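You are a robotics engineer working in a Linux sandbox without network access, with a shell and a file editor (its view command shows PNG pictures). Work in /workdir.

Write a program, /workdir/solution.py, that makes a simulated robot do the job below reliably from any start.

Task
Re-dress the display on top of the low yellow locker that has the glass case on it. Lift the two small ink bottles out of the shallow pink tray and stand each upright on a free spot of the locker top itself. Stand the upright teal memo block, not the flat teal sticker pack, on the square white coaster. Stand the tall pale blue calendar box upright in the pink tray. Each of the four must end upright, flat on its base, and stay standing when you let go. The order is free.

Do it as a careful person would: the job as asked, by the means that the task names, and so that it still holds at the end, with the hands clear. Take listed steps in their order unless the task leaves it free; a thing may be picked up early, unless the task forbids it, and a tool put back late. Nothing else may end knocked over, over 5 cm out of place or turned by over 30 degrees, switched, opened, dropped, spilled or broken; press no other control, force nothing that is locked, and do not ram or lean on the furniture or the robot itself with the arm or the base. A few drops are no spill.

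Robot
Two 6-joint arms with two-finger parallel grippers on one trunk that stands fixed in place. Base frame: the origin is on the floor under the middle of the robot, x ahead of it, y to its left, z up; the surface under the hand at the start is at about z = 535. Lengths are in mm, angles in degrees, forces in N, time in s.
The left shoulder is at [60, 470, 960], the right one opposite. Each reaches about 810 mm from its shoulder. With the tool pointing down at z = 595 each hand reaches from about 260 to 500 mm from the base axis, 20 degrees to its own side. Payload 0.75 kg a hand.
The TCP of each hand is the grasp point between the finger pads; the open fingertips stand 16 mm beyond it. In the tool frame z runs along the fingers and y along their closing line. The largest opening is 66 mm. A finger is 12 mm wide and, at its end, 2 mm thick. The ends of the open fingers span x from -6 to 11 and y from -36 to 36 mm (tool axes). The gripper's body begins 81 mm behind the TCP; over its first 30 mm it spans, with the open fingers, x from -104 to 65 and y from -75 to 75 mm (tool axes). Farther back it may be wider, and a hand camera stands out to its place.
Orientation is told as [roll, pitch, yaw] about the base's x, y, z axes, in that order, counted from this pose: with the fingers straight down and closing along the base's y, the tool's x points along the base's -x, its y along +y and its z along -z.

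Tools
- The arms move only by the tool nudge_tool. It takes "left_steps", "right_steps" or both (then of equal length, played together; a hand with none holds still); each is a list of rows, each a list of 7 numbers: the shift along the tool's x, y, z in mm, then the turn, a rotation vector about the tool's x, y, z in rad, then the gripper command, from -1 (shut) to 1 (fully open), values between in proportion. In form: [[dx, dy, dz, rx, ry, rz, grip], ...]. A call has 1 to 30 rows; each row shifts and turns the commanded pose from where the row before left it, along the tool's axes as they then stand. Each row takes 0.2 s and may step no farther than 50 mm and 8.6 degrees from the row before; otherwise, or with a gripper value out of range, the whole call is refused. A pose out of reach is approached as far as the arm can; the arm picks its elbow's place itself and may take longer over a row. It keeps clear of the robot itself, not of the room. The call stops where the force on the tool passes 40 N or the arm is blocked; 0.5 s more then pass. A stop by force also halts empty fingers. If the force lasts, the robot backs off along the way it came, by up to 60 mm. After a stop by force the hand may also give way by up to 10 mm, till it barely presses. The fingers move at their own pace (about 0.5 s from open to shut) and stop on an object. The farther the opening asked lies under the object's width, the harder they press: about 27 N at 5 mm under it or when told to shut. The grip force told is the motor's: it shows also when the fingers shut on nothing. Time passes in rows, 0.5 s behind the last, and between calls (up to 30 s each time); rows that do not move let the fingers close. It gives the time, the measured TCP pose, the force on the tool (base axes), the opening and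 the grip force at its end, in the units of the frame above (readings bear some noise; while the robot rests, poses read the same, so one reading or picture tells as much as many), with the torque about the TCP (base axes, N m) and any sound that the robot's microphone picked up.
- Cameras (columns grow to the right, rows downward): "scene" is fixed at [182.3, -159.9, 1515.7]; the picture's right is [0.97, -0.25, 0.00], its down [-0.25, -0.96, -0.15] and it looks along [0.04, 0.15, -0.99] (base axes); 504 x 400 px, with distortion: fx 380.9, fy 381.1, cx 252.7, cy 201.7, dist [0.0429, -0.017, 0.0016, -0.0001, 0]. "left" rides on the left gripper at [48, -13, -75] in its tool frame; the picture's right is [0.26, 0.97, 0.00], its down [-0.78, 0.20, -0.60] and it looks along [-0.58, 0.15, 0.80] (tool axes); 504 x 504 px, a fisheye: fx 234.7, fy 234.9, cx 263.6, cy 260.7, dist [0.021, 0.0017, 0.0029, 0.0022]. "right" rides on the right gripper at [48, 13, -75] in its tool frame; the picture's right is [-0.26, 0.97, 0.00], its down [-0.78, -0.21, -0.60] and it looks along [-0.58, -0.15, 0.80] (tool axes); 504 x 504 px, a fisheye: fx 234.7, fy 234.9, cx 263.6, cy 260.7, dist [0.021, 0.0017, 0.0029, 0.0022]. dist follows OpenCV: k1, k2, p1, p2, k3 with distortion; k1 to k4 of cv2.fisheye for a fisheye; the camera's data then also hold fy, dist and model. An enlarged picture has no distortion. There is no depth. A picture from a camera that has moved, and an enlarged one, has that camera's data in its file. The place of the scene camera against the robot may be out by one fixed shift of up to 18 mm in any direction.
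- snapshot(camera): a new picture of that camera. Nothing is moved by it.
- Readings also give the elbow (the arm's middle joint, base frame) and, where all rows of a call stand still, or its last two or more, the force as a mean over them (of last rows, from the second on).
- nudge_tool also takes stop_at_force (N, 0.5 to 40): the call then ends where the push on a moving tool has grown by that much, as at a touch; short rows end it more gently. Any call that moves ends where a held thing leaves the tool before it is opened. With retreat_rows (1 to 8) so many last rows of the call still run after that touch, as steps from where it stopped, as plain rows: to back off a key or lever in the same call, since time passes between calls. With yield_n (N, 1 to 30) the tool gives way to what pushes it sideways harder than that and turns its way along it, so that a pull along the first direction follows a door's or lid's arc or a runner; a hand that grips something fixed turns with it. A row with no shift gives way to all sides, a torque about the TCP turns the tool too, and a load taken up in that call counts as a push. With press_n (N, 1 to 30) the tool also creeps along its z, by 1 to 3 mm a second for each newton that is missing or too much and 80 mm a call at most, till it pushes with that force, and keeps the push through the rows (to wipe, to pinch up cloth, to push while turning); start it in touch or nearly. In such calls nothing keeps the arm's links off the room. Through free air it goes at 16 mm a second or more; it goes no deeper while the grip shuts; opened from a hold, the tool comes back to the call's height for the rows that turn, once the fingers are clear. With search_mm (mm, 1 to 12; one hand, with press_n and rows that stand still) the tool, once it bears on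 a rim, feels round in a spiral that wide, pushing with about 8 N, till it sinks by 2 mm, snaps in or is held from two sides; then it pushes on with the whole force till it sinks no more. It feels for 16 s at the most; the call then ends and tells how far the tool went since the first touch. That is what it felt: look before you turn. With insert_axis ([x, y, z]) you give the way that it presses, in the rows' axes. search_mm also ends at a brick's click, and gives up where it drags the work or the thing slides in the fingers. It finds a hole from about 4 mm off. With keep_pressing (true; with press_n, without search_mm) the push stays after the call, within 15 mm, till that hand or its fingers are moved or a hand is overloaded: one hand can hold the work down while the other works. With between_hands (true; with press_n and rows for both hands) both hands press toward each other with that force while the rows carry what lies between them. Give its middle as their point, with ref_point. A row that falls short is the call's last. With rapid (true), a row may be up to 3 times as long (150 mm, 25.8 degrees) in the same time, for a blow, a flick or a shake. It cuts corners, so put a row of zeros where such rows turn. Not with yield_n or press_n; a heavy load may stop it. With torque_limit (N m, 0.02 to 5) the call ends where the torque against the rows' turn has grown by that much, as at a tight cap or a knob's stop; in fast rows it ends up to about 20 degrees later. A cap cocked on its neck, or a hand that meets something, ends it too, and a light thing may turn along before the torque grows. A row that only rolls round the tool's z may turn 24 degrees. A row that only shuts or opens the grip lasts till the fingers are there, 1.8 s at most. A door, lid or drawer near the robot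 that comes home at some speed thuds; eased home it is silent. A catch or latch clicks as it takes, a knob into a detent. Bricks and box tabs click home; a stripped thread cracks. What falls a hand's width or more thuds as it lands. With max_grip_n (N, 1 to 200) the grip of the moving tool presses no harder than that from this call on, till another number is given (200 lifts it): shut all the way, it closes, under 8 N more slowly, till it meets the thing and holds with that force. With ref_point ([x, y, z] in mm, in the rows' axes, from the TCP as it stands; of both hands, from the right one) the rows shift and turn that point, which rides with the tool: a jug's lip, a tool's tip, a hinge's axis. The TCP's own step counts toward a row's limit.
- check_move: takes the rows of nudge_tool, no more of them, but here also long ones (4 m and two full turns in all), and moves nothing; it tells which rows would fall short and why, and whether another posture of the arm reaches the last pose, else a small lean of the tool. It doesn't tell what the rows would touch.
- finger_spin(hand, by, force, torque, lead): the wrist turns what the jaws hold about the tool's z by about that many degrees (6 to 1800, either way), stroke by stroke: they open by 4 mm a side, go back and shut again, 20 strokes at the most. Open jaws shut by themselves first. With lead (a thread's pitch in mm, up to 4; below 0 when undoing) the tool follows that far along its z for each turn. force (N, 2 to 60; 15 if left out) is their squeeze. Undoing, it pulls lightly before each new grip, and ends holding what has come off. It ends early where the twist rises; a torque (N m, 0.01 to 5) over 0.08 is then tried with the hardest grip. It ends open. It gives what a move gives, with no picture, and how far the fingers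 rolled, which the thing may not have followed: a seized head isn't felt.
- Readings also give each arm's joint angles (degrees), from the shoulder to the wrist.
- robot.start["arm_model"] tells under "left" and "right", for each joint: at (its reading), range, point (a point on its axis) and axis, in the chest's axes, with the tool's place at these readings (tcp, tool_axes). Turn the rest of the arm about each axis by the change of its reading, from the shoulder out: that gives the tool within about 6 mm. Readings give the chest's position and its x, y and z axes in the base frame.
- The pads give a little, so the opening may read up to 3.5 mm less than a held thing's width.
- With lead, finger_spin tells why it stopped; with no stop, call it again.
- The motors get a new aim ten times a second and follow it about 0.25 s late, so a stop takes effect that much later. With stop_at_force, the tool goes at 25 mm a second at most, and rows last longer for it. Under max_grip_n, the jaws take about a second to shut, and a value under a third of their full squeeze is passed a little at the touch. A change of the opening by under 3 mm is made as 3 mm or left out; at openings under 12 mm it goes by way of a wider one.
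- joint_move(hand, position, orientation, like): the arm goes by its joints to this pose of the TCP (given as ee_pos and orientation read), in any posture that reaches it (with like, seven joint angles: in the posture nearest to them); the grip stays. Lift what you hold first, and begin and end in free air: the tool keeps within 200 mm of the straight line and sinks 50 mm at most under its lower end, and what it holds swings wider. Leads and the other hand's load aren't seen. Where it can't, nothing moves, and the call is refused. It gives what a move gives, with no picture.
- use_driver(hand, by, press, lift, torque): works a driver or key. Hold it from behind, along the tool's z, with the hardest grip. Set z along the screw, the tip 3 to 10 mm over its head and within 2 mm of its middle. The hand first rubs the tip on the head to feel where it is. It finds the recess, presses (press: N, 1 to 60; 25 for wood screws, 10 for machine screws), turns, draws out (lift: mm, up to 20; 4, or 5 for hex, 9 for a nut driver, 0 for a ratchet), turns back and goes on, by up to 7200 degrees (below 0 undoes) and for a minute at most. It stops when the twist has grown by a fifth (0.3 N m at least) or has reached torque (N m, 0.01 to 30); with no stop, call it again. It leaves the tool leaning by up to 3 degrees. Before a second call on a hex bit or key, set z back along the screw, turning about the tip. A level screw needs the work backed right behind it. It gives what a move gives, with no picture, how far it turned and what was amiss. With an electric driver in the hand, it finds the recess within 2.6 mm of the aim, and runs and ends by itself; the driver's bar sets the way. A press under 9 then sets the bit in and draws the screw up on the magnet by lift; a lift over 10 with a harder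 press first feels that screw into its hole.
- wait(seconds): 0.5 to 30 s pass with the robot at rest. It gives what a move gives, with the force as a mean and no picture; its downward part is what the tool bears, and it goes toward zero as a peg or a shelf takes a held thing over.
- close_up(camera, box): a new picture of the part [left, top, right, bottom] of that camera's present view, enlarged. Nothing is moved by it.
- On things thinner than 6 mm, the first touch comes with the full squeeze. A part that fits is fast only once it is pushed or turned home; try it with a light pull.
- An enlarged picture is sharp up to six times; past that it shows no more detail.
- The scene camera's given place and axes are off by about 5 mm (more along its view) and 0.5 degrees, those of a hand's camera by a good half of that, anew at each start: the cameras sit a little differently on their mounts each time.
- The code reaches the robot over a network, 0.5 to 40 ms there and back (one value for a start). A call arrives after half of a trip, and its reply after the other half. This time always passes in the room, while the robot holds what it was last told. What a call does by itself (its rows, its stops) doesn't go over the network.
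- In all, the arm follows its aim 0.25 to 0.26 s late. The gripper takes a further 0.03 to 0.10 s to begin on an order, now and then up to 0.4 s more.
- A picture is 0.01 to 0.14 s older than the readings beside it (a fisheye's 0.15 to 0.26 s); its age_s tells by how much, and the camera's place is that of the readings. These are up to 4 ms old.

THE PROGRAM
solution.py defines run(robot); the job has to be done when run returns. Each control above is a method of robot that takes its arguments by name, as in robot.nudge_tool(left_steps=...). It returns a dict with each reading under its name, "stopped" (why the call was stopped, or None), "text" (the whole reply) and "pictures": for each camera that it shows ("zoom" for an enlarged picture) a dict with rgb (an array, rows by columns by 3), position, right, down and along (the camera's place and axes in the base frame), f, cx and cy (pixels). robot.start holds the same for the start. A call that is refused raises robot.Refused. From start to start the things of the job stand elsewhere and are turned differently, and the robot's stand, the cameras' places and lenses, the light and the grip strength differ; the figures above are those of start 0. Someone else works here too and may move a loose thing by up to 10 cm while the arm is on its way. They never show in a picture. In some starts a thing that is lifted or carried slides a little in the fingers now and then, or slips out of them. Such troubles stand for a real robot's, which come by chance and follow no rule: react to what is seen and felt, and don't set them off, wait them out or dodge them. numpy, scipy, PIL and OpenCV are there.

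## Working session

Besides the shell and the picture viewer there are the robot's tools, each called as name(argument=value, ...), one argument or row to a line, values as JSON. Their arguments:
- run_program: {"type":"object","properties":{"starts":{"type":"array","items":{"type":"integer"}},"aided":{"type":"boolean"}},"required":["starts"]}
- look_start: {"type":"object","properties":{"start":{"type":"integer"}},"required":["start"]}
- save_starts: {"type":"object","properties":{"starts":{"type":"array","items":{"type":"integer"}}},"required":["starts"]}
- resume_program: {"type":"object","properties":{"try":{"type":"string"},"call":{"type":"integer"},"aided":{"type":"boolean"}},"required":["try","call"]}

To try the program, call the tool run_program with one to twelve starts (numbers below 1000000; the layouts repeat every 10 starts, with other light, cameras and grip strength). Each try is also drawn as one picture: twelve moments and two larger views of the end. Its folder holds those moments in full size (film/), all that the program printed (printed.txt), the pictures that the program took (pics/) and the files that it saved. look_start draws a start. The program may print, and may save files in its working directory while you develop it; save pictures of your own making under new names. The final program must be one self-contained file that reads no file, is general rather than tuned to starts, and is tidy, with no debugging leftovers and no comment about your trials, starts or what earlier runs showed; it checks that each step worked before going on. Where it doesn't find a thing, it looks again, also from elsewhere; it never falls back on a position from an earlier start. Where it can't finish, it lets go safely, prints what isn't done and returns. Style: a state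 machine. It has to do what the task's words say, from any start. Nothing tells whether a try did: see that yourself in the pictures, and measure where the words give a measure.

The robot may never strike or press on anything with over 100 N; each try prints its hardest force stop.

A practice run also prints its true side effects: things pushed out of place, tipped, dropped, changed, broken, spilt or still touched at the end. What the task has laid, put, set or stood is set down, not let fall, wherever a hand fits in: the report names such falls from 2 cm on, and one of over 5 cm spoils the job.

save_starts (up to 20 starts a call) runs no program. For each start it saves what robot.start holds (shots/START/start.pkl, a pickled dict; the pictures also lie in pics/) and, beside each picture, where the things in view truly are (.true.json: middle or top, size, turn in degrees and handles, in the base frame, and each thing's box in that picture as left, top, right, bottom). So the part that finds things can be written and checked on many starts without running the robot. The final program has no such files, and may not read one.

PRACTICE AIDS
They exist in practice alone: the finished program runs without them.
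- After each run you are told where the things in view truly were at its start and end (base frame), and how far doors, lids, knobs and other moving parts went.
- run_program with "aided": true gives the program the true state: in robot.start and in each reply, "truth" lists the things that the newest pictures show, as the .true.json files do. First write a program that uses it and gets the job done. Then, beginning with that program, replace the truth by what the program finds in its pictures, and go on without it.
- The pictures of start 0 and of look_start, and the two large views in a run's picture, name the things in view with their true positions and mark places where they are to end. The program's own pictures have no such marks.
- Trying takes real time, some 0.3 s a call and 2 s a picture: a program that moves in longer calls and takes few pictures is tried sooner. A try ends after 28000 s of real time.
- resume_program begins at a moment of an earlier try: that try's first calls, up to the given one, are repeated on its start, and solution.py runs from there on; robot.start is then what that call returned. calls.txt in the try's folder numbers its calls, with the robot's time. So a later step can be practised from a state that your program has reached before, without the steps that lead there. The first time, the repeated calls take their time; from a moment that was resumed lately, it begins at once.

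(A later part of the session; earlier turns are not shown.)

```bash
cd /workdir && cat src/g_job.py
```

```text
# ------------------------------------------------------------- state machine

ATTEMPTS = 10  # for each thing
TROUBLES = 25  # in all
LEG = 50.0  # how far a thing is carried between two looks
EMPTY = 5.0  # fingers this close together hold nothing
SLIDE = 13.0  # a thing that has moved this far in the fingers is taken anew
TRAY_INSIDE = (66.0, 51.0)  # half length and half width


class Job:
    """Each state does one step, checks it, and returns the next state."""

    def __init__(self, robot):
        self.world = World(robot)
        self.planner = Planner(self.world)
        self.things = self.world.things
        self.attempts = dict.fromkeys(BASES, 0)
        self.troubles = self.rounds = 0
        self.setbacks = 0  # troubles since the present thing was taken
        self.arm = self.thing = self.base = None
        self.grasp = None  # the tool's pose in the thing's frame
        self.goal = None  # the thing's pose in its base's frame
        self.first_hold = None  # how it sat in the fingers when it was taken
        self.trusted_hold = self.trusted_width = None  # how it sat when the present move was planned

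    def run(self):
        state = self.survey
        while state:
            try:
                state = state()
            except (Trouble, self.world.robot.Refused) as trouble:
                print(f"{state.__name__}: {trouble}")
                self.troubles += 1
                state = self.recover if self.troubles < TROUBLES + 5 else None
        for name in self.undone():
            print(f"Not done: the {name} does not stand on the {BASES[name]}.")

    # --- checks

    def stands(self, thing):
        """Whether the thing has been stood upright where it is to end."""
        base = self.things[BASES[thing.name]]
        if not (thing.known and base.known) or thing.dropped or self.world.holder(thing):
            return False
        if thing.pose[2, 2] < np.cos(3.2 * DEG):
            return False
        foot = placed(thing.pose, block(*thing.size[:2], 0))
        if base.furniture:
            others = [other for other in self.world.known if other is not thing and not other.furniture]
            return self.world.inland(foot).min() > 10 and all(
                other.solids[0].distance(other.pose, foot + (0, 0, 2)).min() > 4 for other in others)
        limits = TRAY_INSIDE if base.name == "tray" else (49.0, 49.0)
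        blur = 1 if thing is self.thing else 6  # the others were last seen from afar
        return (np.abs(placed(inverse(base.pose), foot)[:, :2]) < np.add(limits, blur)).all()

    def undone(self):
        return [name for name in BASES if not self.stands(self.things[name])]

    def missing(self):
        needed = [*BASES, *BASES.values(), "tall glass", "low glass"]
        return [thing for thing in self.things.values() if thing.name in needed and not thing.known]

    def agenda(self):
        """The things that can be taken on now: the bottles first, from right to left."""
        ready = [self.things[name] for name in self.undone()
                 if self.things[name].known and self.things[BASES[name]].known
                 and self.attempts[name] < ATTEMPTS and not self.in_the_way(self.things[BASES[name]])]
        return sorted(ready, key=lambda thing: thing.pose[1, 3] if thing.small else np.inf)

    def trust_hold(self):
        self.world.refresh()
        self.trusted_hold, self.trusted_width = self.thing.hold, self.arm.opening

    def confirm(self, thing):
        """Check the last picture, and the fingers if they hold the thing."""
        if not self.world.holder(thing):
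            if not thing.in_sight:
                raise Trouble(f"the {thing.name} is not seen where it should be")
        elif ((thing.evidence < 0 and not thing.steady) or offset(self.trusted_hold, thing.hold) > SLIDE
              or abs(self.arm.opening - self.trusted_width) > 3.5):
            raise Trouble(f"the {thing.name} does not sit in the fingers as it did")

    def in_the_way(self, base):
        """Whether a thing that belongs elsewhere is on this base."""
        others = [self.things[name] for name in BASES if BASES[name] != base.name]
        return not base.furniture and any(
            gaps(other.solids[0], other.pose[None], base.solids[0], base.pose)[0] < 0
            if other.known else base.name == "tray" and "bottle" in other.name for other in others)

    # --- moves

    def travel(self, arm, goal):
        """Go by a clear way; with a load, in short legs and with a look at it between them."""
        self.world.refresh()
        corners = self.planner.route(arm, goal)[1]
        if not corners:
            raise Trouble(f"there is no clear way for the {arm.name} hand")
        if not arm.load:
            return arm.move(*corners)
        stops = []
        for a, b in zip([arm.pose] + corners, corners):
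            legs = int(offset(a, b) / LEG) + 1
            stops += list(between(a, b, arm.spin(a, b), np.arange(1, legs + 1) / legs))
        stops = np.array(stops)
        clear = self.planner.risk(arm, stops) < BARRED
        for count, stop in enumerate(stops[:-1], 1):
            if offset(arm.pose, stop) > 12:
                arm.move(stop, speed=14)
                self.world.look(arm)
                self.confirm(arm.load)
                if (clear & (self.planner.risk(arm, stops) >= BARRED))[count:].any():
                    raise Trouble(f"the way for the {arm.load.name} is not clear after all")
        arm.move(goal, speed=14)

    def park(self, arm):
        goal = frame((300, 450 * arm.side, 850)) @ TOOL_DOWN
        if offset(arm.pose, goal) < 40:
            return
        if self.things["locker"].known:
            self.travel(arm, goal)
        else:  # the shelf may be close, so draw straight back before rising
            back = frame((min(0, 390 - arm.pose[0, 3]), 0, 0)) @ arm.pose
            arm.move(back, raised(back, max(0, goal[2, 3] - back[2, 3])), goal)

    def use(self, arm):
        for other in self.world.arms:
            if other is not arm:
                self.park(other)
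        self.arm = arm

    def view_from_above(self, spot, turn):
        """Look down at this spot with the nearer hand, from above everything on the locker."""
        arm = min(self.world.arms, key=lambda arm: np.linalg.norm(arm.shoulder - spot))
        self.use(arm)
        self.travel(arm, flat(np.clip(spot[0], 290, 380), spot[1], 790, turn * DEG) @ TOOL_DOWN)
        self.world.look(arm, self.things.values())

    def settle(self, target, watched, tolerance=2.0):
        """Go to target(), which follows what the pictures show, till the hand is there."""
        for _ in range(4):
            self.arm.reach(target())
            self.world.look(self.arm, doubted=watched)
            self.confirm(watched)
            error = offset(self.arm.pose, target())
            if error < tolerance or error > 25:
                break
        return error < 2 * tolerance

    def above(self, height):
        """The tool's pose that holds the thing this high over its goal."""
        return raised(self.base.pose @ self.goal, height) @ inverse(self.thing.hold)

    def hover(self, height):
        if not self.settle(lambda: self.above(height), self.thing):
            raise Trouble(f"the {self.thing.name} could not be lined up over the {self.base.name}")

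    def face_base(self, over):
        """Go to this pose, or beside it where the held thing does not hide its base, and look."""
        arm = self.arm
        ahead, aside = unit(over[:3, 0] * (1, 1, 0)), unit(over[:3, 1] * (1, 1, 0)) * arm.side
        shifts = [25 * aside, -45 * ahead, 60 * aside, -60 * aside, 0 * aside]
        poses = frame(shifts[-1:] if self.base.furniture else shifts) @ over
        costs = self.planner.risk(arm, poses) + 3 * np.arange(len(poses))
        for pose in poses[cheapest(costs, 4)]:
            self.travel(arm, pose)
            self.world.look(arm, doubted=None if self.base.furniture else self.base)
            self.confirm(self.thing)
            if self.base.furniture or self.base.in_sight:
                return
        raise Trouble(f"the place on the {self.base.name} cannot be seen")

    # --- states

    def survey(self):
        """Clear the view and find everything, from more places as long as something is missing."""
        for arm in self.world.arms:
            self.park(arm)
        self.world.look(self.world.scene, self.things.values())
        for turn, y in ((0, -100), (0, 150), (40, -300), (-40, 300), (70, -50), (-70, 50)):
            missing = self.missing()
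            if not missing or (abs(turn) > 40 and not {t.name for t in missing} & {*BASES, *BASES.values()}):
                break
            guess = missing[0].pose
            if guess is None:
                guess = self.things["tray"].pose if missing[0].small else missing[0].hint
            spot = vec(340, y, TOP) if guess is None or abs(turn) == 40 else guess[:3, 3]
            self.view_from_above(spot, turn + (0, 25, -25)[self.rounds % 3])
        return self.choose

    def choose(self):
        """Take on the first thing that can be done now, by way of a free spot if need be."""
        self.planner.hurried = False
        for thing in self.agenda() if self.troubles < TROUBLES else ():
            for base in dict.fromkeys((self.things[BASES[thing.name]], self.things["locker"])):
                cost, arm, grasp = self.planner.pick(thing, base)
                if cost < BARRED:
                    self.attempts[thing.name] += 1
                    self.thing, self.base, self.grasp = thing, base, inverse(thing.pose) @ grasp
                    self.use(arm)
                    return self.approach
            print(f"No safe grasp for the {thing.name} as it is seen to stand.")
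        return self.finish

    def approach(self):
        """Go in by steps, looking each time; plan anew if the thing is no longer where it was."""
        arm, thing = self.arm, self.thing
        planned = thing.pose
        self.planner.tried.append(planned @ self.grasp)
        hovers = backed(planned @ self.grasp, HOVER + np.array([40, 20, 0]))
        self.travel(arm, hovers[np.argmin(self.planner.risk(arm, hovers) + (0, 4, 8))])
        self.world.look(arm, doubted=thing)
        self.confirm(thing)
        for distance in (48, 0):
            grasp = (thing.pose @ self.grasp)[None]
            cost = self.planner.access(arm, thing, grasp) + arm.strain(grasp)
            if offset(planned, thing.pose) > 20 or cost[0] >= BARRED:
                return self.choose
            if not self.settle(lambda: backed(thing.pose @ self.grasp, distance), thing, 2.5):
                raise Trouble(f"the fingers could not be set round the {thing.name}")
        return self.take

    def take(self):
        """Close the fingers and feel that they hold the thing."""
        arm, thing = self.arm, self.thing
        thing.handled = True
        arm.set_grip(0)
        if not thing.fits(arm.opening):
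            raise Trouble(f"the fingers closed to {arm.opening} mm, not on the {thing.name}")
        self.world.attach(arm, thing)
        self.world.look(arm)
        self.first_hold, self.setbacks, thing.dropped = thing.hold, 0, False
        return self.lift

    def lift(self):
        """Raise the thing to carrying height and see that it came along."""
        arm, thing = self.arm, self.thing
        self.trust_hold()
        arm.reach(raised(arm.pose, max(0, TOP + LIFT - thing.bottom)))
        self.world.look(arm)
        self.confirm(thing)
        self.trust_hold()
        return self.carry

    def carry(self):
        """Bring the thing over its place, and again if that is found to have changed."""
        arm, thing, base = self.arm, self.thing, self.base
        for _ in range(4):
            goal = self.planner.delivery(arm, base)
            if goal is None:
                raise Trouble(f"the {thing.name} cannot be brought to the {base.name} in this grasp")
            self.goal = inverse(base.pose) @ goal
            foreseen = self.planner.access(arm, thing, self.above(0)[None])[0]
            self.face_base(self.above(LIFT + TOP - goal[2, 3]))
            if self.in_the_way(base):
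                raise Trouble(f"the {base.name} is not free")
            spot = vec(*placed(goal, vec(0, 0, [thing.size[2] / 2]))[0, :2], [TOP])
            if (offset(goal, base.pose @ self.goal) < 15
                    and self.planner.access(arm, thing, self.above(0)[None])[0] < foreseen + 5
                    and (not base.furniture or self.planner.room(thing, spot)[0] > 8)):
                return self.line_up
        raise Trouble(f"the place for the {thing.name} keeps changing")

    def line_up(self):
        """Bring the thing right over its place, still clear of any rim."""
        self.arm.move(self.above(LIFT + TOP - (self.base.pose @ self.goal)[2, 3]), speed=12)
        self.hover(18)
        return self.set_down

    def set_down(self):
        """Lower the thing in small steps till the arm no longer follows."""
        arm, thing = self.arm, self.thing
        self.hover(6)
        stalls = 0
        for _ in range(6):
            before = arm.pose[2, 3]
            height = before - self.above(0)[2, 3]
            arm.move(self.above(height - 4), speed=3)
            if before - arm.pose[2, 3] < 2.7:
                stalls += 1
                if height < (5 if stalls == 1 else 8):
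                    return self.release
                if stalls > 1:
                    break
        raise Trouble(f"the {thing.name} did not come to rest on the {self.base.name}")

    def put_down(self):
        """Lower the thing where it is till it rests."""
        arm, shortfall = self.arm, 0
        for _ in range(60):
            goal = raised(arm.pose, -5)
            arm.move(goal, speed=4)
            shortfall = 0.6 * shortfall + arm.pose[2, 3] - goal[2, 3]
            if shortfall > 3.2:
                break
        return self.release

    def release(self):
        """Open, draw back, and see that the thing stands."""
        arm, thing = self.arm, self.thing
        arm.set_grip(OPEN)
        self.world.detach(arm)
        arm.move(self.planner.retreat(arm, HOVER + 15), speed=14)
        self.world.look(arm, doubted=thing)
        self.confirm(thing)
        return self.choose

    def recover(self):
        """Feel whether the thing is still in hand."""
        if self.arm is None:
            return self.survey
        if self.arm.load:
            self.arm.set_grip(0)
            if self.arm.opening > EMPTY and self.setbacks < 7:
                return self.try_again
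            self.thing.dropped = True
        return self.back_off

    def try_again(self):
        """Go on with the thing in hand, unless it has slid far or the trouble comes back."""
        arm, thing = self.arm, self.thing
        self.setbacks += 1
        self.world.look(arm)
        if self.setbacks > 5 or (thing.evidence < 0 and not thing.fits(arm.opening)):
            return self.put_down
        if self.setbacks > 3 or offset(self.first_hold, thing.hold) > SLIDE or not thing.fits(arm.opening):
            return self.set_aside
        if self.setbacks > 2:
            self.base, self.planner.hurried = self.things["locker"], True
        return self.lift

    def set_aside(self):
        """Bring the thing low over the nearest level place, to be stood there and taken anew."""
        arm, locker = self.arm, self.things["locker"]
        self.trust_hold()
        goal, way = self.planner.refuge(arm)
        if goal is None:
            self.base, self.planner.hurried = locker, True
            return self.lift if self.setbacks < 5 else self.put_down
        self.base, self.goal = locker, inverse(locker.pose) @ goal
        arm.move(*way, speed=7)
        return self.set_down

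    def back_off(self):
        """Get clear with the hand open, and give up what is no longer seen where it was."""
        arm = self.arm
        if arm.opening > EMPTY:
            arm.set_grip(OPEN)
        self.world.detach(arm)
        if arm.pose[2, 3] < 740:
            arm.move(self.planner.retreat(arm, 80), speed=14)
        arm.set_grip(OPEN)
        self.world.look(arm, doubted=self.thing)
        for sought in (self.thing, self.base):
            if sought and not sought.furniture and not sought.in_sight:
                sought.known = False
        return self.survey

    def finish(self):
        """With the hands clear, see once more that everything stands; go on if it does not."""
        for arm in self.world.arms:
            self.park(arm)
        self.world.look(self.world.scene, self.things.values())
        self.rounds += 1
        for name in {*BASES, *BASES.values()} - {"locker"}:
            self.things[name].known &= self.things[name].evidence > -0.15
        if not self.undone() or self.rounds > 3 or self.troubles >= TROUBLES:
            return None
        return self.inspect

    def inspect(self):
        """Look at what is not done from near by, and from another side each time."""
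        for thing in self.agenda():
            self.view_from_above(thing.middle, (-35, 0, 35)[self.rounds % 3])
            thing.known = thing.in_sight
        return self.survey


def run(robot):
    Job(robot).run()
```

```bash
cd /workdir && cat src/e_world.py
```

```text
# --------------------------------------------------------------------- world

class Chart:
    """Where the locker top is bare, and where something other than the known things stands."""

    pitch = 4.0
    cells = vec(*np.meshgrid(np.arange(150, 720, pitch), np.arange(-700, 700, pitch), indexing="ij"), TOP)
    clutter_height = 105.0
    overhang = 8.0  # a lid or a handle may stand out this far
    least = 60  # cells; a smaller patch is shade or noise

    def __init__(self):
        self.seen, self.bare = np.zeros((2,) + self.cells.shape[:2])
        self.faced = np.zeros(self.seen.shape, bool)  # in some picture, even if behind a known thing
        self.to_clutter = self.to_doubt = self.to_unknown = np.zeros_like(self.seen)

    def add(self, view, things, inland):
        screens = [(solid, thing.pose, 9) for thing in things
                   for solid in (thing.shown[1:] if thing.furniture else thing.solids)]
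        steep = unit(view.eye - self.cells)[..., 2] > 0.6
        seen = (inland > 15) & (view.pixel(self.cells)[..., 0] < 3.5) & steep
        seen[seen] = view.sees(self.cells[seen])
        self.faced |= seen
        seen[seen] = view.sees(self.cells[seen], screens)
        light = np.log(view.sample(cv2.GaussianBlur(view.rgb[..., 1], (0, 0), 0.7), self.cells) + 12)
        lines = seen & (cv2.morphologyEx(light, cv2.MORPH_BLACKHAT, np.ones((9, 9))) > 0.17)
        covered = seen & (view.sample(view.colours["yellow"], self.cells) < 0.3)
        for patch in patches(covered | lines, 5):  # glass shows only by its frame and its contents
            if (patch & covered).sum() > self.least:
                covered = covered | hull(patch)
        self.seen += seen
        self.bare += seen & ~covered
        clutter = np.zeros_like(seen)
        for patch in patches(self.bare < 0.5 * self.seen, 3):
            clutter |= patch & (patch.sum() > self.least)
        clutter |= (cv2.dilate(clutter.astype(np.uint8), np.ones((31, 31))) > 0) & (inland > 15) & ~self.faced
        self.to_clutter, self.to_doubt, self.to_unknown = (
            self.pitch * cv2.distanceTransform(free.astype(np.uint8), cv2.DIST_L2, 3).clip(0, 250)
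            for free in (~clutter, ~clutter & (self.seen > 0), self.faced | (inland <= 30)))

    def forget(self, thing):
        """What was taken for clutter round here may have been this thing."""
        near = np.linalg.norm(self.cells - thing.pose[:3, 3], axis=-1) < 150
        near &= self.bare < 0.5 * self.seen
        self.seen[near] = self.bare[near] = self.faced[near] = 0

    def read(self, table, points):
        index = np.rint((points[..., :2] - self.cells[0, 0, :2]) / self.pitch).astype(int)
        return table[tuple(np.moveaxis(np.clip(index, 0, np.array(table.shape) - 1), -1, 0))]

    def crowding(self, points):
        """A cost for bringing sets of points near the clutter or down where no camera has looked."""
        over = points[..., 2] - TOP - self.clutter_height
        clutter = np.maximum(self.read(self.to_clutter, points) - self.overhang, over).min(-1)
        unknown = np.maximum(self.read(self.to_unknown, points), over).min(-1)
        return closeness(clutter - 4, 35) + 6 * ramp(unknown, 20, 0)


ARM_DOUBT = np.r_[3, 3, 3, np.array([0.4, 0.4, 0.6, 0.7, 0.5, 0.8, 2.4, 2.2, 2.4]) * DEG,
                  2.5, 2.5, 2.5, np.array([0.4, 0.4, 0.4]) * DEG]
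SURE = 0.65  # a thing is confirmed when this share of its visible outline matches


class World:
    """Where the things stand and how far each camera is off, with one joint covariance."""

    def __init__(self, robot):
        self.robot = robot
        self.arms = [Arm(robot, name) for name in HANDS]
        self.scene = Camera("scene", frame((350, -100, TOP)), robot.start["pictures"]["scene"])
        self.things = {thing.name: thing for thing in make_things()}
        self.chart = Chart()
        self.slots, size = {}, 0
        for member in [*self.things.values(), self.scene, *self.arms]:
            self.slots[member] = slice(size, size + (18 if member in self.arms else 6))
            size = self.slots[member].stop
        self.spread = np.eye(size)
        self.doubt(self.scene, (2, 2, 10), 0.6, afresh=True)
        shared = np.zeros((size, 2))  # the scene camera sets the frame, so both arms are off alike in it
        for arm in self.arms:
            self.spread[self.slots[arm], self.slots[arm]] = np.diag(ARM_DOUBT ** 2)
            shared[self.slots[arm]][:2] = 14 * np.eye(2)
        self.spread += shared @ shared.T

    @property
    def known(self):
        return [thing for thing in self.things.values() if thing.known]

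    def holder(self, thing):
        return next((arm for arm in self.arms if arm.load is thing), None)

    def doubt(self, member, shift, degrees, afresh=False):
        """Add to the uncertainty of a pose."""
        slot = slice(self.slots[member].start, self.slots[member].start + 6)
        if afresh:
            self.spread[slot] = self.spread[:, slot] = 0
        sigma = np.r_[np.ones(3) * shift, np.ones(3) * degrees * DEG]
        self.spread[slot, slot] += np.diag(sigma ** 2)

    def put(self, thing, pose):
        """Start over with this pose for the thing."""
        thing.pose, thing.known = pose, True
        thing.dropped |= pose[2, 2] < 0.5 and not self.holder(thing)
        if self.holder(thing):
            thing.hold = inverse(self.holder(thing).pose) @ pose
            self.doubt(thing, (2, 3, 2), 1 if thing.small else 3, afresh=True)
        elif thing.furniture:
            self.doubt(thing, (15, 15, 0.5), (0.1, 0.1, 1), afresh=True)
        elif thing.name.endswith("glass"):
            self.doubt(thing, (15, 15, 2), (1, 2, 15), afresh=True)
        elif thing.handled and not thing.small:
            self.doubt(thing, (15, 15, 2), (2, 2, 15), afresh=True)
        else:
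            self.doubt(thing, (15, 15, 0.5), (0.3, 0.3, 15), afresh=True)

    def attach(self, arm, thing):
        """The fingers have closed on the thing, which centres it and squares it more or less."""
        arm.load = thing
        hold = inverse(arm.pose) @ thing.pose
        across = np.argmax(np.abs(hold[1, :3]))
        if across < 2 and np.argmin(np.abs(np.subtract(thing.size[:2], arm.opening + 1))) != across:
            hold, across = hold @ flat(0, 0, 0, np.pi / 2), 1 - across
        axis = hold[:3, across] * np.sign(hold[1, across])
        skew = np.cross(axis, (0, 1, 0))
        hold[:3, 3] -= axis * (axis @ placed(hold, thing.solids[0].centre[None])[0])
        self.put(thing, arm.pose @ frame(turn=skew / 2) @ hold)
        self.doubt(thing, 0, np.abs(skew) / 2 / DEG)
        thing.sure_hold, thing.grain = thing.hold, None

    def detach(self, arm):
        """The fingers have let go; the thing is taken to rest where it was held."""
        self.refresh()
        thing, arm.load = arm.load, None
        if thing:
            stance = thing.stances()[0 if thing.pose[2, 2] > 0.7 else -1]
            spot = thing.pose @ inverse(stance)
            self.put(thing, flat(*spot[:2, 3], self.floor(spot[None, :3, 3])[0], heading(spot)) @ stance)

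    def refresh(self):
        """Let held things ride with their hands."""
        for arm in self.arms:
            if arm.load:
                arm.load.pose = arm.pose @ arm.load.hold

    def shift(self, step):
        for member, slot in self.slots.items():
            if isinstance(member, Camera):
                member.error = member.error + step[slot]
                member.locate()
            elif self.holder(member):
                member.hold = frame(step[slot][:3], step[slot][3:]) @ member.hold
            elif member.known:
                member.pose = nudged(member.pose, step[slot])
        self.refresh()

    def floor(self, points):
        """The height of what a thing would stand on at these points."""
        height = np.full(points.shape[:-1], TOP)
        for base in (self.things["tray"], self.things["coaster"]):
            if base.known:
                probe = vec(points[..., 0], points[..., 1], TOP + 2)
                height[base.solids[0].distance(base.pose, probe) < 0] = TOP + 4
        return height

    def inland(self, points):
        """How far these points lie from the long edges of the locker top."""
        locker = self.things["locker"]
        return LOCKER_DEPTH / 2 - np.abs(placed(inverse(locker.pose), points)[..., 0])

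    # --- looking

    def look(self, camera, wanted=(), doubted=None):
        """Take a picture and bring everything up to date; wanted things are sought everywhere."""
        view = View(self.robot.snapshot(camera=camera.name)["pictures"][camera.name])
        known = self.known
        self.digest(camera, view, wanted, doubted)
        for thing in self.known:
            if thing not in known and not thing.furniture:
                self.chart.forget(thing)
        if self.things["locker"].known:
            self.chart.add(view, self.known, self.inland(Chart.cells))

    def digest(self, camera, view, wanted=(), doubted=None):
        if camera in self.arms:
            camera.align(view.eye)
            way = min(np.linalg.norm(difference(camera.last_look, camera.read) * (1, 1, 1, 200, 200, 100)), 200)
            self.doubt(camera, 0.3 + 0.01 * way, 0.1 + 0.003 * way)
            camera.last_look = camera.read
        self.refresh()
        held = camera.load if camera in self.arms else None
        if held:  # between the flat pads it mainly slides and pitches
            self.aim(camera, view)
            held.steady = held.grain is None or self.unmoved(view, held) or (held.small and self.track(view, held))
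            self.doubt(held, (1, 0.2, 1) if held.steady else (2, 0.3, 4),
                       np.array([1, 2, 1]) * (0.15 if held.small else 0.7))
        for thing in self.known:
            if not self.holder(thing):
                self.doubt(thing, (0.3, 0.3, 0), (0, 0, 0.3))
        spread, total = self.fit(camera, view)
        for thing in self.things.values():
            if not thing.known:
                sought = (thing in wanted or thing is doubted) and (thing.furniture or self.things["locker"].known)
            elif self.holder(thing):
                sought = thing is held and not (thing.steady or thing.small)
            elif thing is doubted:
                sought = not thing.beyond_doubt
            else:
                sought = thing.evidence < -0.06 and not thing.furniture
            for pose in self.search(view, thing) if sought else ():
                spread, total = self.retry(camera, view, thing, pose, total) or (spread, total)
                if thing.known and thing.beyond_doubt:
                    break
            if thing.small and (sought or thing is doubted) and camera in self.arms and not held:
                pose = self.second_opinion(view, thing)
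                if pose is not None:
                    self.shift(-total)
                    self.put(thing, pose)
                    spread, total = self.fit(camera, view)
        self.spread = spread
        if held and held.beyond_doubt:
            held.sure_hold = held.hold
        if held and (held.steady or held.evidence > 0):
            held.grain = view.grain(1)

    def unmoved(self, view, thing):
        """Whether the held thing's edges lie where they did in the hand's earlier picture."""
        own = cv2.dilate(view.mask([(solid, thing.pose) for solid in thing.shown]), np.ones((5, 5)))
        own *= cv2.erode(self.free(view, thing), np.ones((7, 7)))
        before, now = (grain[own > 0] for grain in (thing.grain, view.grain(1)))
        return np.vdot(before, now).real > 0.46 * np.linalg.norm(before) * np.linalg.norm(now)

    def track(self, view, thing):
        """Find a bottle that has moved in the fingers by its edges: from so near, it mirrors all colours."""
        score, pose = view.trace(thing, self.candidates(view, thing, None), self.free(view, thing),
                                 freedom=(2, 2, 2, 0.05, 0.05, 0.04), stickiness=0.075)
        if score > 0.4 and offset(thing.pose, pose) > 6:
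            self.put(thing, pose)
        return score > 0.4

    def second_opinion(self, view, thing):
        """A bottle's pose, if its edges show that it stands or lies otherwise than its colours suggest."""
        seen = thing.known and thing.visible > 0.15 and thing.sighting > 0.2
        guess = thing.pose if seen or thing.pose is None else next(self.search(view, thing), None)
        if guess is None:
            return None
        x, y, yaw = grid(*[np.arange(-18, 19, 3)] * 2, np.arange(0, 360, 15) * DEG)
        spots = placed(guess, vec(0, 0, [28])) + vec(x, y, 0)
        level = flat(spots[:, 0], spots[:, 1], self.floor(spots), yaw)
        poses = np.concatenate([level[yaw < np.pi]] + [level @ rest for rest in thing.rests()[1:]])
        score, pose = view.trace(thing, poses, self.free(view, thing),
                                 freedom=(2, 2, 0, 0, 0, 0.12), stickiness=0.02)
        if seen and thing.upright:
            changed = pose[2, 2] < 0.5 or abs(np.sin(2 * (heading(pose) - heading(thing.pose)))) > 0.45
        else:
            changed = not seen or offset(thing.pose, pose) > 25
        return pose if changed and score > 0.38 else None

    def retry(self, camera, view, thing, pose, total):
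        """Fit the picture again with the thing at this pose; undo that unless it then matches better."""
        margin = 0.02 if self.holder(thing) else 0.08 + 0.1 * (pose[2, 2] < 0.5 and not thing.small)
        needed = max(0.02, thing.evidence * thing.known) + margin
        newcomer = None if self.holder(thing) or (thing.known and pose is thing.pose) else thing
        before = [dict(vars(member)) for member in self.slots], self.spread.copy()
        self.shift(-total)
        self.put(thing, pose)
        result = self.fit(camera, view, newcomer)
        if thing.sighting >= 0.2 if thing.furniture else thing.sighting >= SURE and thing.evidence >= needed:
            return result
        for member, state in zip(self.slots, before[0]):
            vars(member).update(state)
        self.spread = before[1]
        self.aim(camera, view)
        return None

    def aim(self, camera, view):
        """Put the picture where its camera is believed to be, and note what the robot hides."""
        view.pose = camera.pose @ camera.mount
        view.screens = [(RAIL_SHADOW, camera.pose, 3)] if camera in self.arms else []
        for arm in self.arms:
            grow = 3 if arm is camera else 14
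            view.screens += [(solid, arm.pose @ pose, grow) for solid, pose in arm.parts()
                             if solid.distance(arm.pose @ pose, view.eye[None]) > grow + 1]
            view.screens += [(LINK, pose, grow) for pose in arm.links(arm.joints(arm.pose))[:2]]

    def blends(self, view, solid, points, outward, strict):
        """Where the solid's colour goes on beyond its outline and what is behind may account for that.

        That is any known thing and, unless strict, whatever is not the bare top."""
        margin = 3 * outward * view.pixel(points)
        colour = view.colours[solid.colour]
        blends = np.minimum(view.sample(colour, points + margin), view.sample(colour, points - margin)) > 0.5
        if blends.any():
            rays = (points + margin - view.eye)[blends]
            behind = view.eye + rays * (TOP + 1 - view.eye[2]) / np.minimum(rays[:, 2:], -1)
            plain = view.sees(behind, [(other, thing.pose, 0) for thing in self.known for other in thing.solids
                                       if other is not solid and thing.name != "tray" and not thing.furniture])
            if not strict:
                plain &= (self.inland(behind) > 5) & (self.chart.read(self.chart.to_clutter, behind) > 40)
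            blends[blends] = ~plain
        return blends

    def clear_outline(self, view, thing, solid, strict):
        """The points of the solid's outline that can show, their outward directions, and its full length."""
        points, outward, rim = solid.outline(thing.pose, view.eye)
        whole = rim.sum()
        screens = [(other, owner.pose, 0.5 if owner is thing else 1.5)
                   for owner in self.known for other in owner.shown if other is not solid]
        rim[rim] = view.sees(points[rim] + (0, 0, 2.5), screens)
        if rim.any() and not thing.furniture:
            rim[rim] = ~self.blends(view, solid, points[rim], outward[rim], strict)
        return points[rim], outward[rim], whole

    def measure(self, camera, view, reach, newcomer):
        """Rows of the linear system: how far each visible bit of outline is off, in pixels."""
        self.aim(camera, view)
        rows, gaps, noise = [np.zeros((0, len(self.spread)))], [[]], [[]]
        for thing in self.known:
            whole = shown = matched = 0
            for solid in thing.shown if self.holder(thing) in (None, camera) else ():
                points, outward, length = self.clear_outline(view, thing, solid, thing is newcomer)
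                whole += length
                if not len(points):
                    continue
                gap, found = view.edges(solid.colour, points, outward, reach)
                pixel = view.pixel(points)
                row = np.zeros((len(points), len(self.spread)))
                by_camera = leverage(camera.pose, points, outward) / pixel
                if self.holder(thing):
                    row[:, self.slots[thing]] = by_camera @ np.kron(np.eye(2), camera.pose[:3, :3])
                else:
                    row[:, self.slots[thing]] = leverage(thing.pose, points, outward) / pixel
                    row[:, self.slots[camera]] = -by_camera @ camera.influence
                sigma = np.hypot(0.5, solid.roughness / pixel[:, 0])
                shown += len(points)
                matched += (found & (np.abs(gap) < 2 * sigma + 0.3)).sum()
                rows.append(row[found])
                gaps.append(gap[found])
                noise.append(sigma[found])
            thing.visible, thing.sighting = shown / max(whole, 1), matched / max(shown, 1)
        return np.vstack(rows), np.concatenate(gaps), np.concatenate(noise)

    def fit(self, camera, view, newcomer=None):
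        """Move all poses till the outlines match the picture. Gives the covariance and the change."""
        prior = np.linalg.inv(self.spread)
        total = np.zeros(len(prior))
        for reach in (5, 4, 3, 3) if camera is self.scene else (24, 18, 12, 8, 5, 4, 4):
            rows, gaps, noise = self.measure(camera, view, reach, newcomer)
            step = np.zeros(len(prior))
            for _ in range(4):
                misfit = (gaps - rows @ step) / np.maximum(2 * noise, reach / 2 - 1)
                weighted = rows.T / (2 * noise * (1 + misfit ** 2)) ** 2
                information = prior + weighted @ rows
                step = np.linalg.solve(information, weighted @ gaps - prior @ total)
            self.shift(step)
            total += step
        self.measure(camera, view, 4, newcomer)
        return np.linalg.inv(information), total

    def candidates(self, view, thing, image):
        """Poses in which the thing might be, going by where its colour shows."""
        if thing.furniture:
            x, y = grid(np.arange(340, 560, 5), np.arange(-400, 200, 7))
            return flat(x, y, TOP, 0)
        if self.holder(thing):
            swing = np.arange(-80, 81, 8) if thing.small else np.arange(-28, 29, 4)
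            along, down, pitch, roll = grid(np.arange(-24, 25, 4), np.arange(-12, 45, 4), swing, [-14, -7, 0, 7, 14])
            holds = frame(vec(along, 0, down), vec(roll, pitch, 0) * DEG) @ thing.sure_hold
            pads = vec(0, 0, [-8, 2, 12])
            gripped = np.min([solid.distance(holds, pads).min(-1) for solid in thing.hard], 0) < 4
            return self.holder(thing).pose @ holds[gripped]
        pitch = 3 if thing.small else 5
        x, y = grid(np.arange(150, 700, pitch), np.arange(-600, 600, pitch))
        spots = vec(x, y, TOP)
        spots = spots[(self.inland(spots) > 10) & (view.pixel(spots)[:, 0] < thing.shown[-1].radius / 7.5)]
        near = self.things["tray"].pose if thing.pose is None and thing.small else thing.pose
        if near is not None:
            spots = spots[np.linalg.norm(spots - near[:3, 3], axis=1) < 200]
        if thing.size:
            spots[:, 2] = self.floor(spots)
        solid, poses = thing.shown[-1], []
        inner, outer = (solid.centre + k * (solid.corners - solid.centre) for k in (0.7, 1 + 20 / solid.radius))
        for rest in thing.rests():
            period = thing.period if rest[2, 2] > 0.9 else 2 * np.pi
            for yaw in np.arange(0, period - 0.01, 8 * DEG):
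                turn = flat(0, 0, 0, yaw) @ rest
                filled = view.sample(image, spots[:, None] + placed(turn, inner)).mean(1)
                likely, filled = spots[filled > 0.25], filled[filled > 0.25]
                around = view.sample(image, likely[:, None] + placed(turn, outer)).mean(1)
                poses.append(frame(likely[np.argsort(around / 2 - filled)[:120]]) @ turn)
        return np.concatenate(poses)

    def free(self, view, thing):
        """The pixels that neither the robot nor another thing accounts for."""
        taken = [(solid, other.pose) for other in self.known for solid in other.shown
                 if other is not thing and other.evidence > -0.1 and not other.furniture
                 and not (thing.size and other.name == "tray") and not self.holder(thing)]
        return view.inside * cv2.erode(1 - view.mask(taken + [screen[:2] for screen in view.screens]), None)

    def search(self, view, thing):
        """Poses worth trying: the one believed, then a few unlike ones that explain the picture better."""
        if thing.known and thing.sighting > 0.2:
            yield thing.pose
        free = self.free(view, thing)
        poses = self.candidates(view, thing, view.colours[thing.shown[-1].colour] * free)
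        if not len(poses):
            return
        scores = view.likeness(thing, poses, free) - 0.1 * (poses[:, 2, 2] < 0.5)
        if thing.hint is None and scores.max() > 0.25:
            thing.hint = poses[np.argmax(scores)]
        least = 0.06 if thing.furniture else 0.45 if thing.pose is None else 0.3
        if thing.known:
            least = max(least, view.likeness(thing, thing.pose[None], free)[0] + 0.03)
        for _ in range(1 if thing.furniture else 3):
            if scores.max() <= least:
                return
            best = poses[np.argmax(scores)]
            scores[offset(best, poses) < 15] = 0
            if thing.pose is not None and thing.period > DEG:  # of look-alike turns, the nearest
                turns = best @ flat(0, 0, 0, np.arange(0, 6.2, thing.period))
                best = turns[np.argmin(offset(thing.pose, turns))]
            yield best
```

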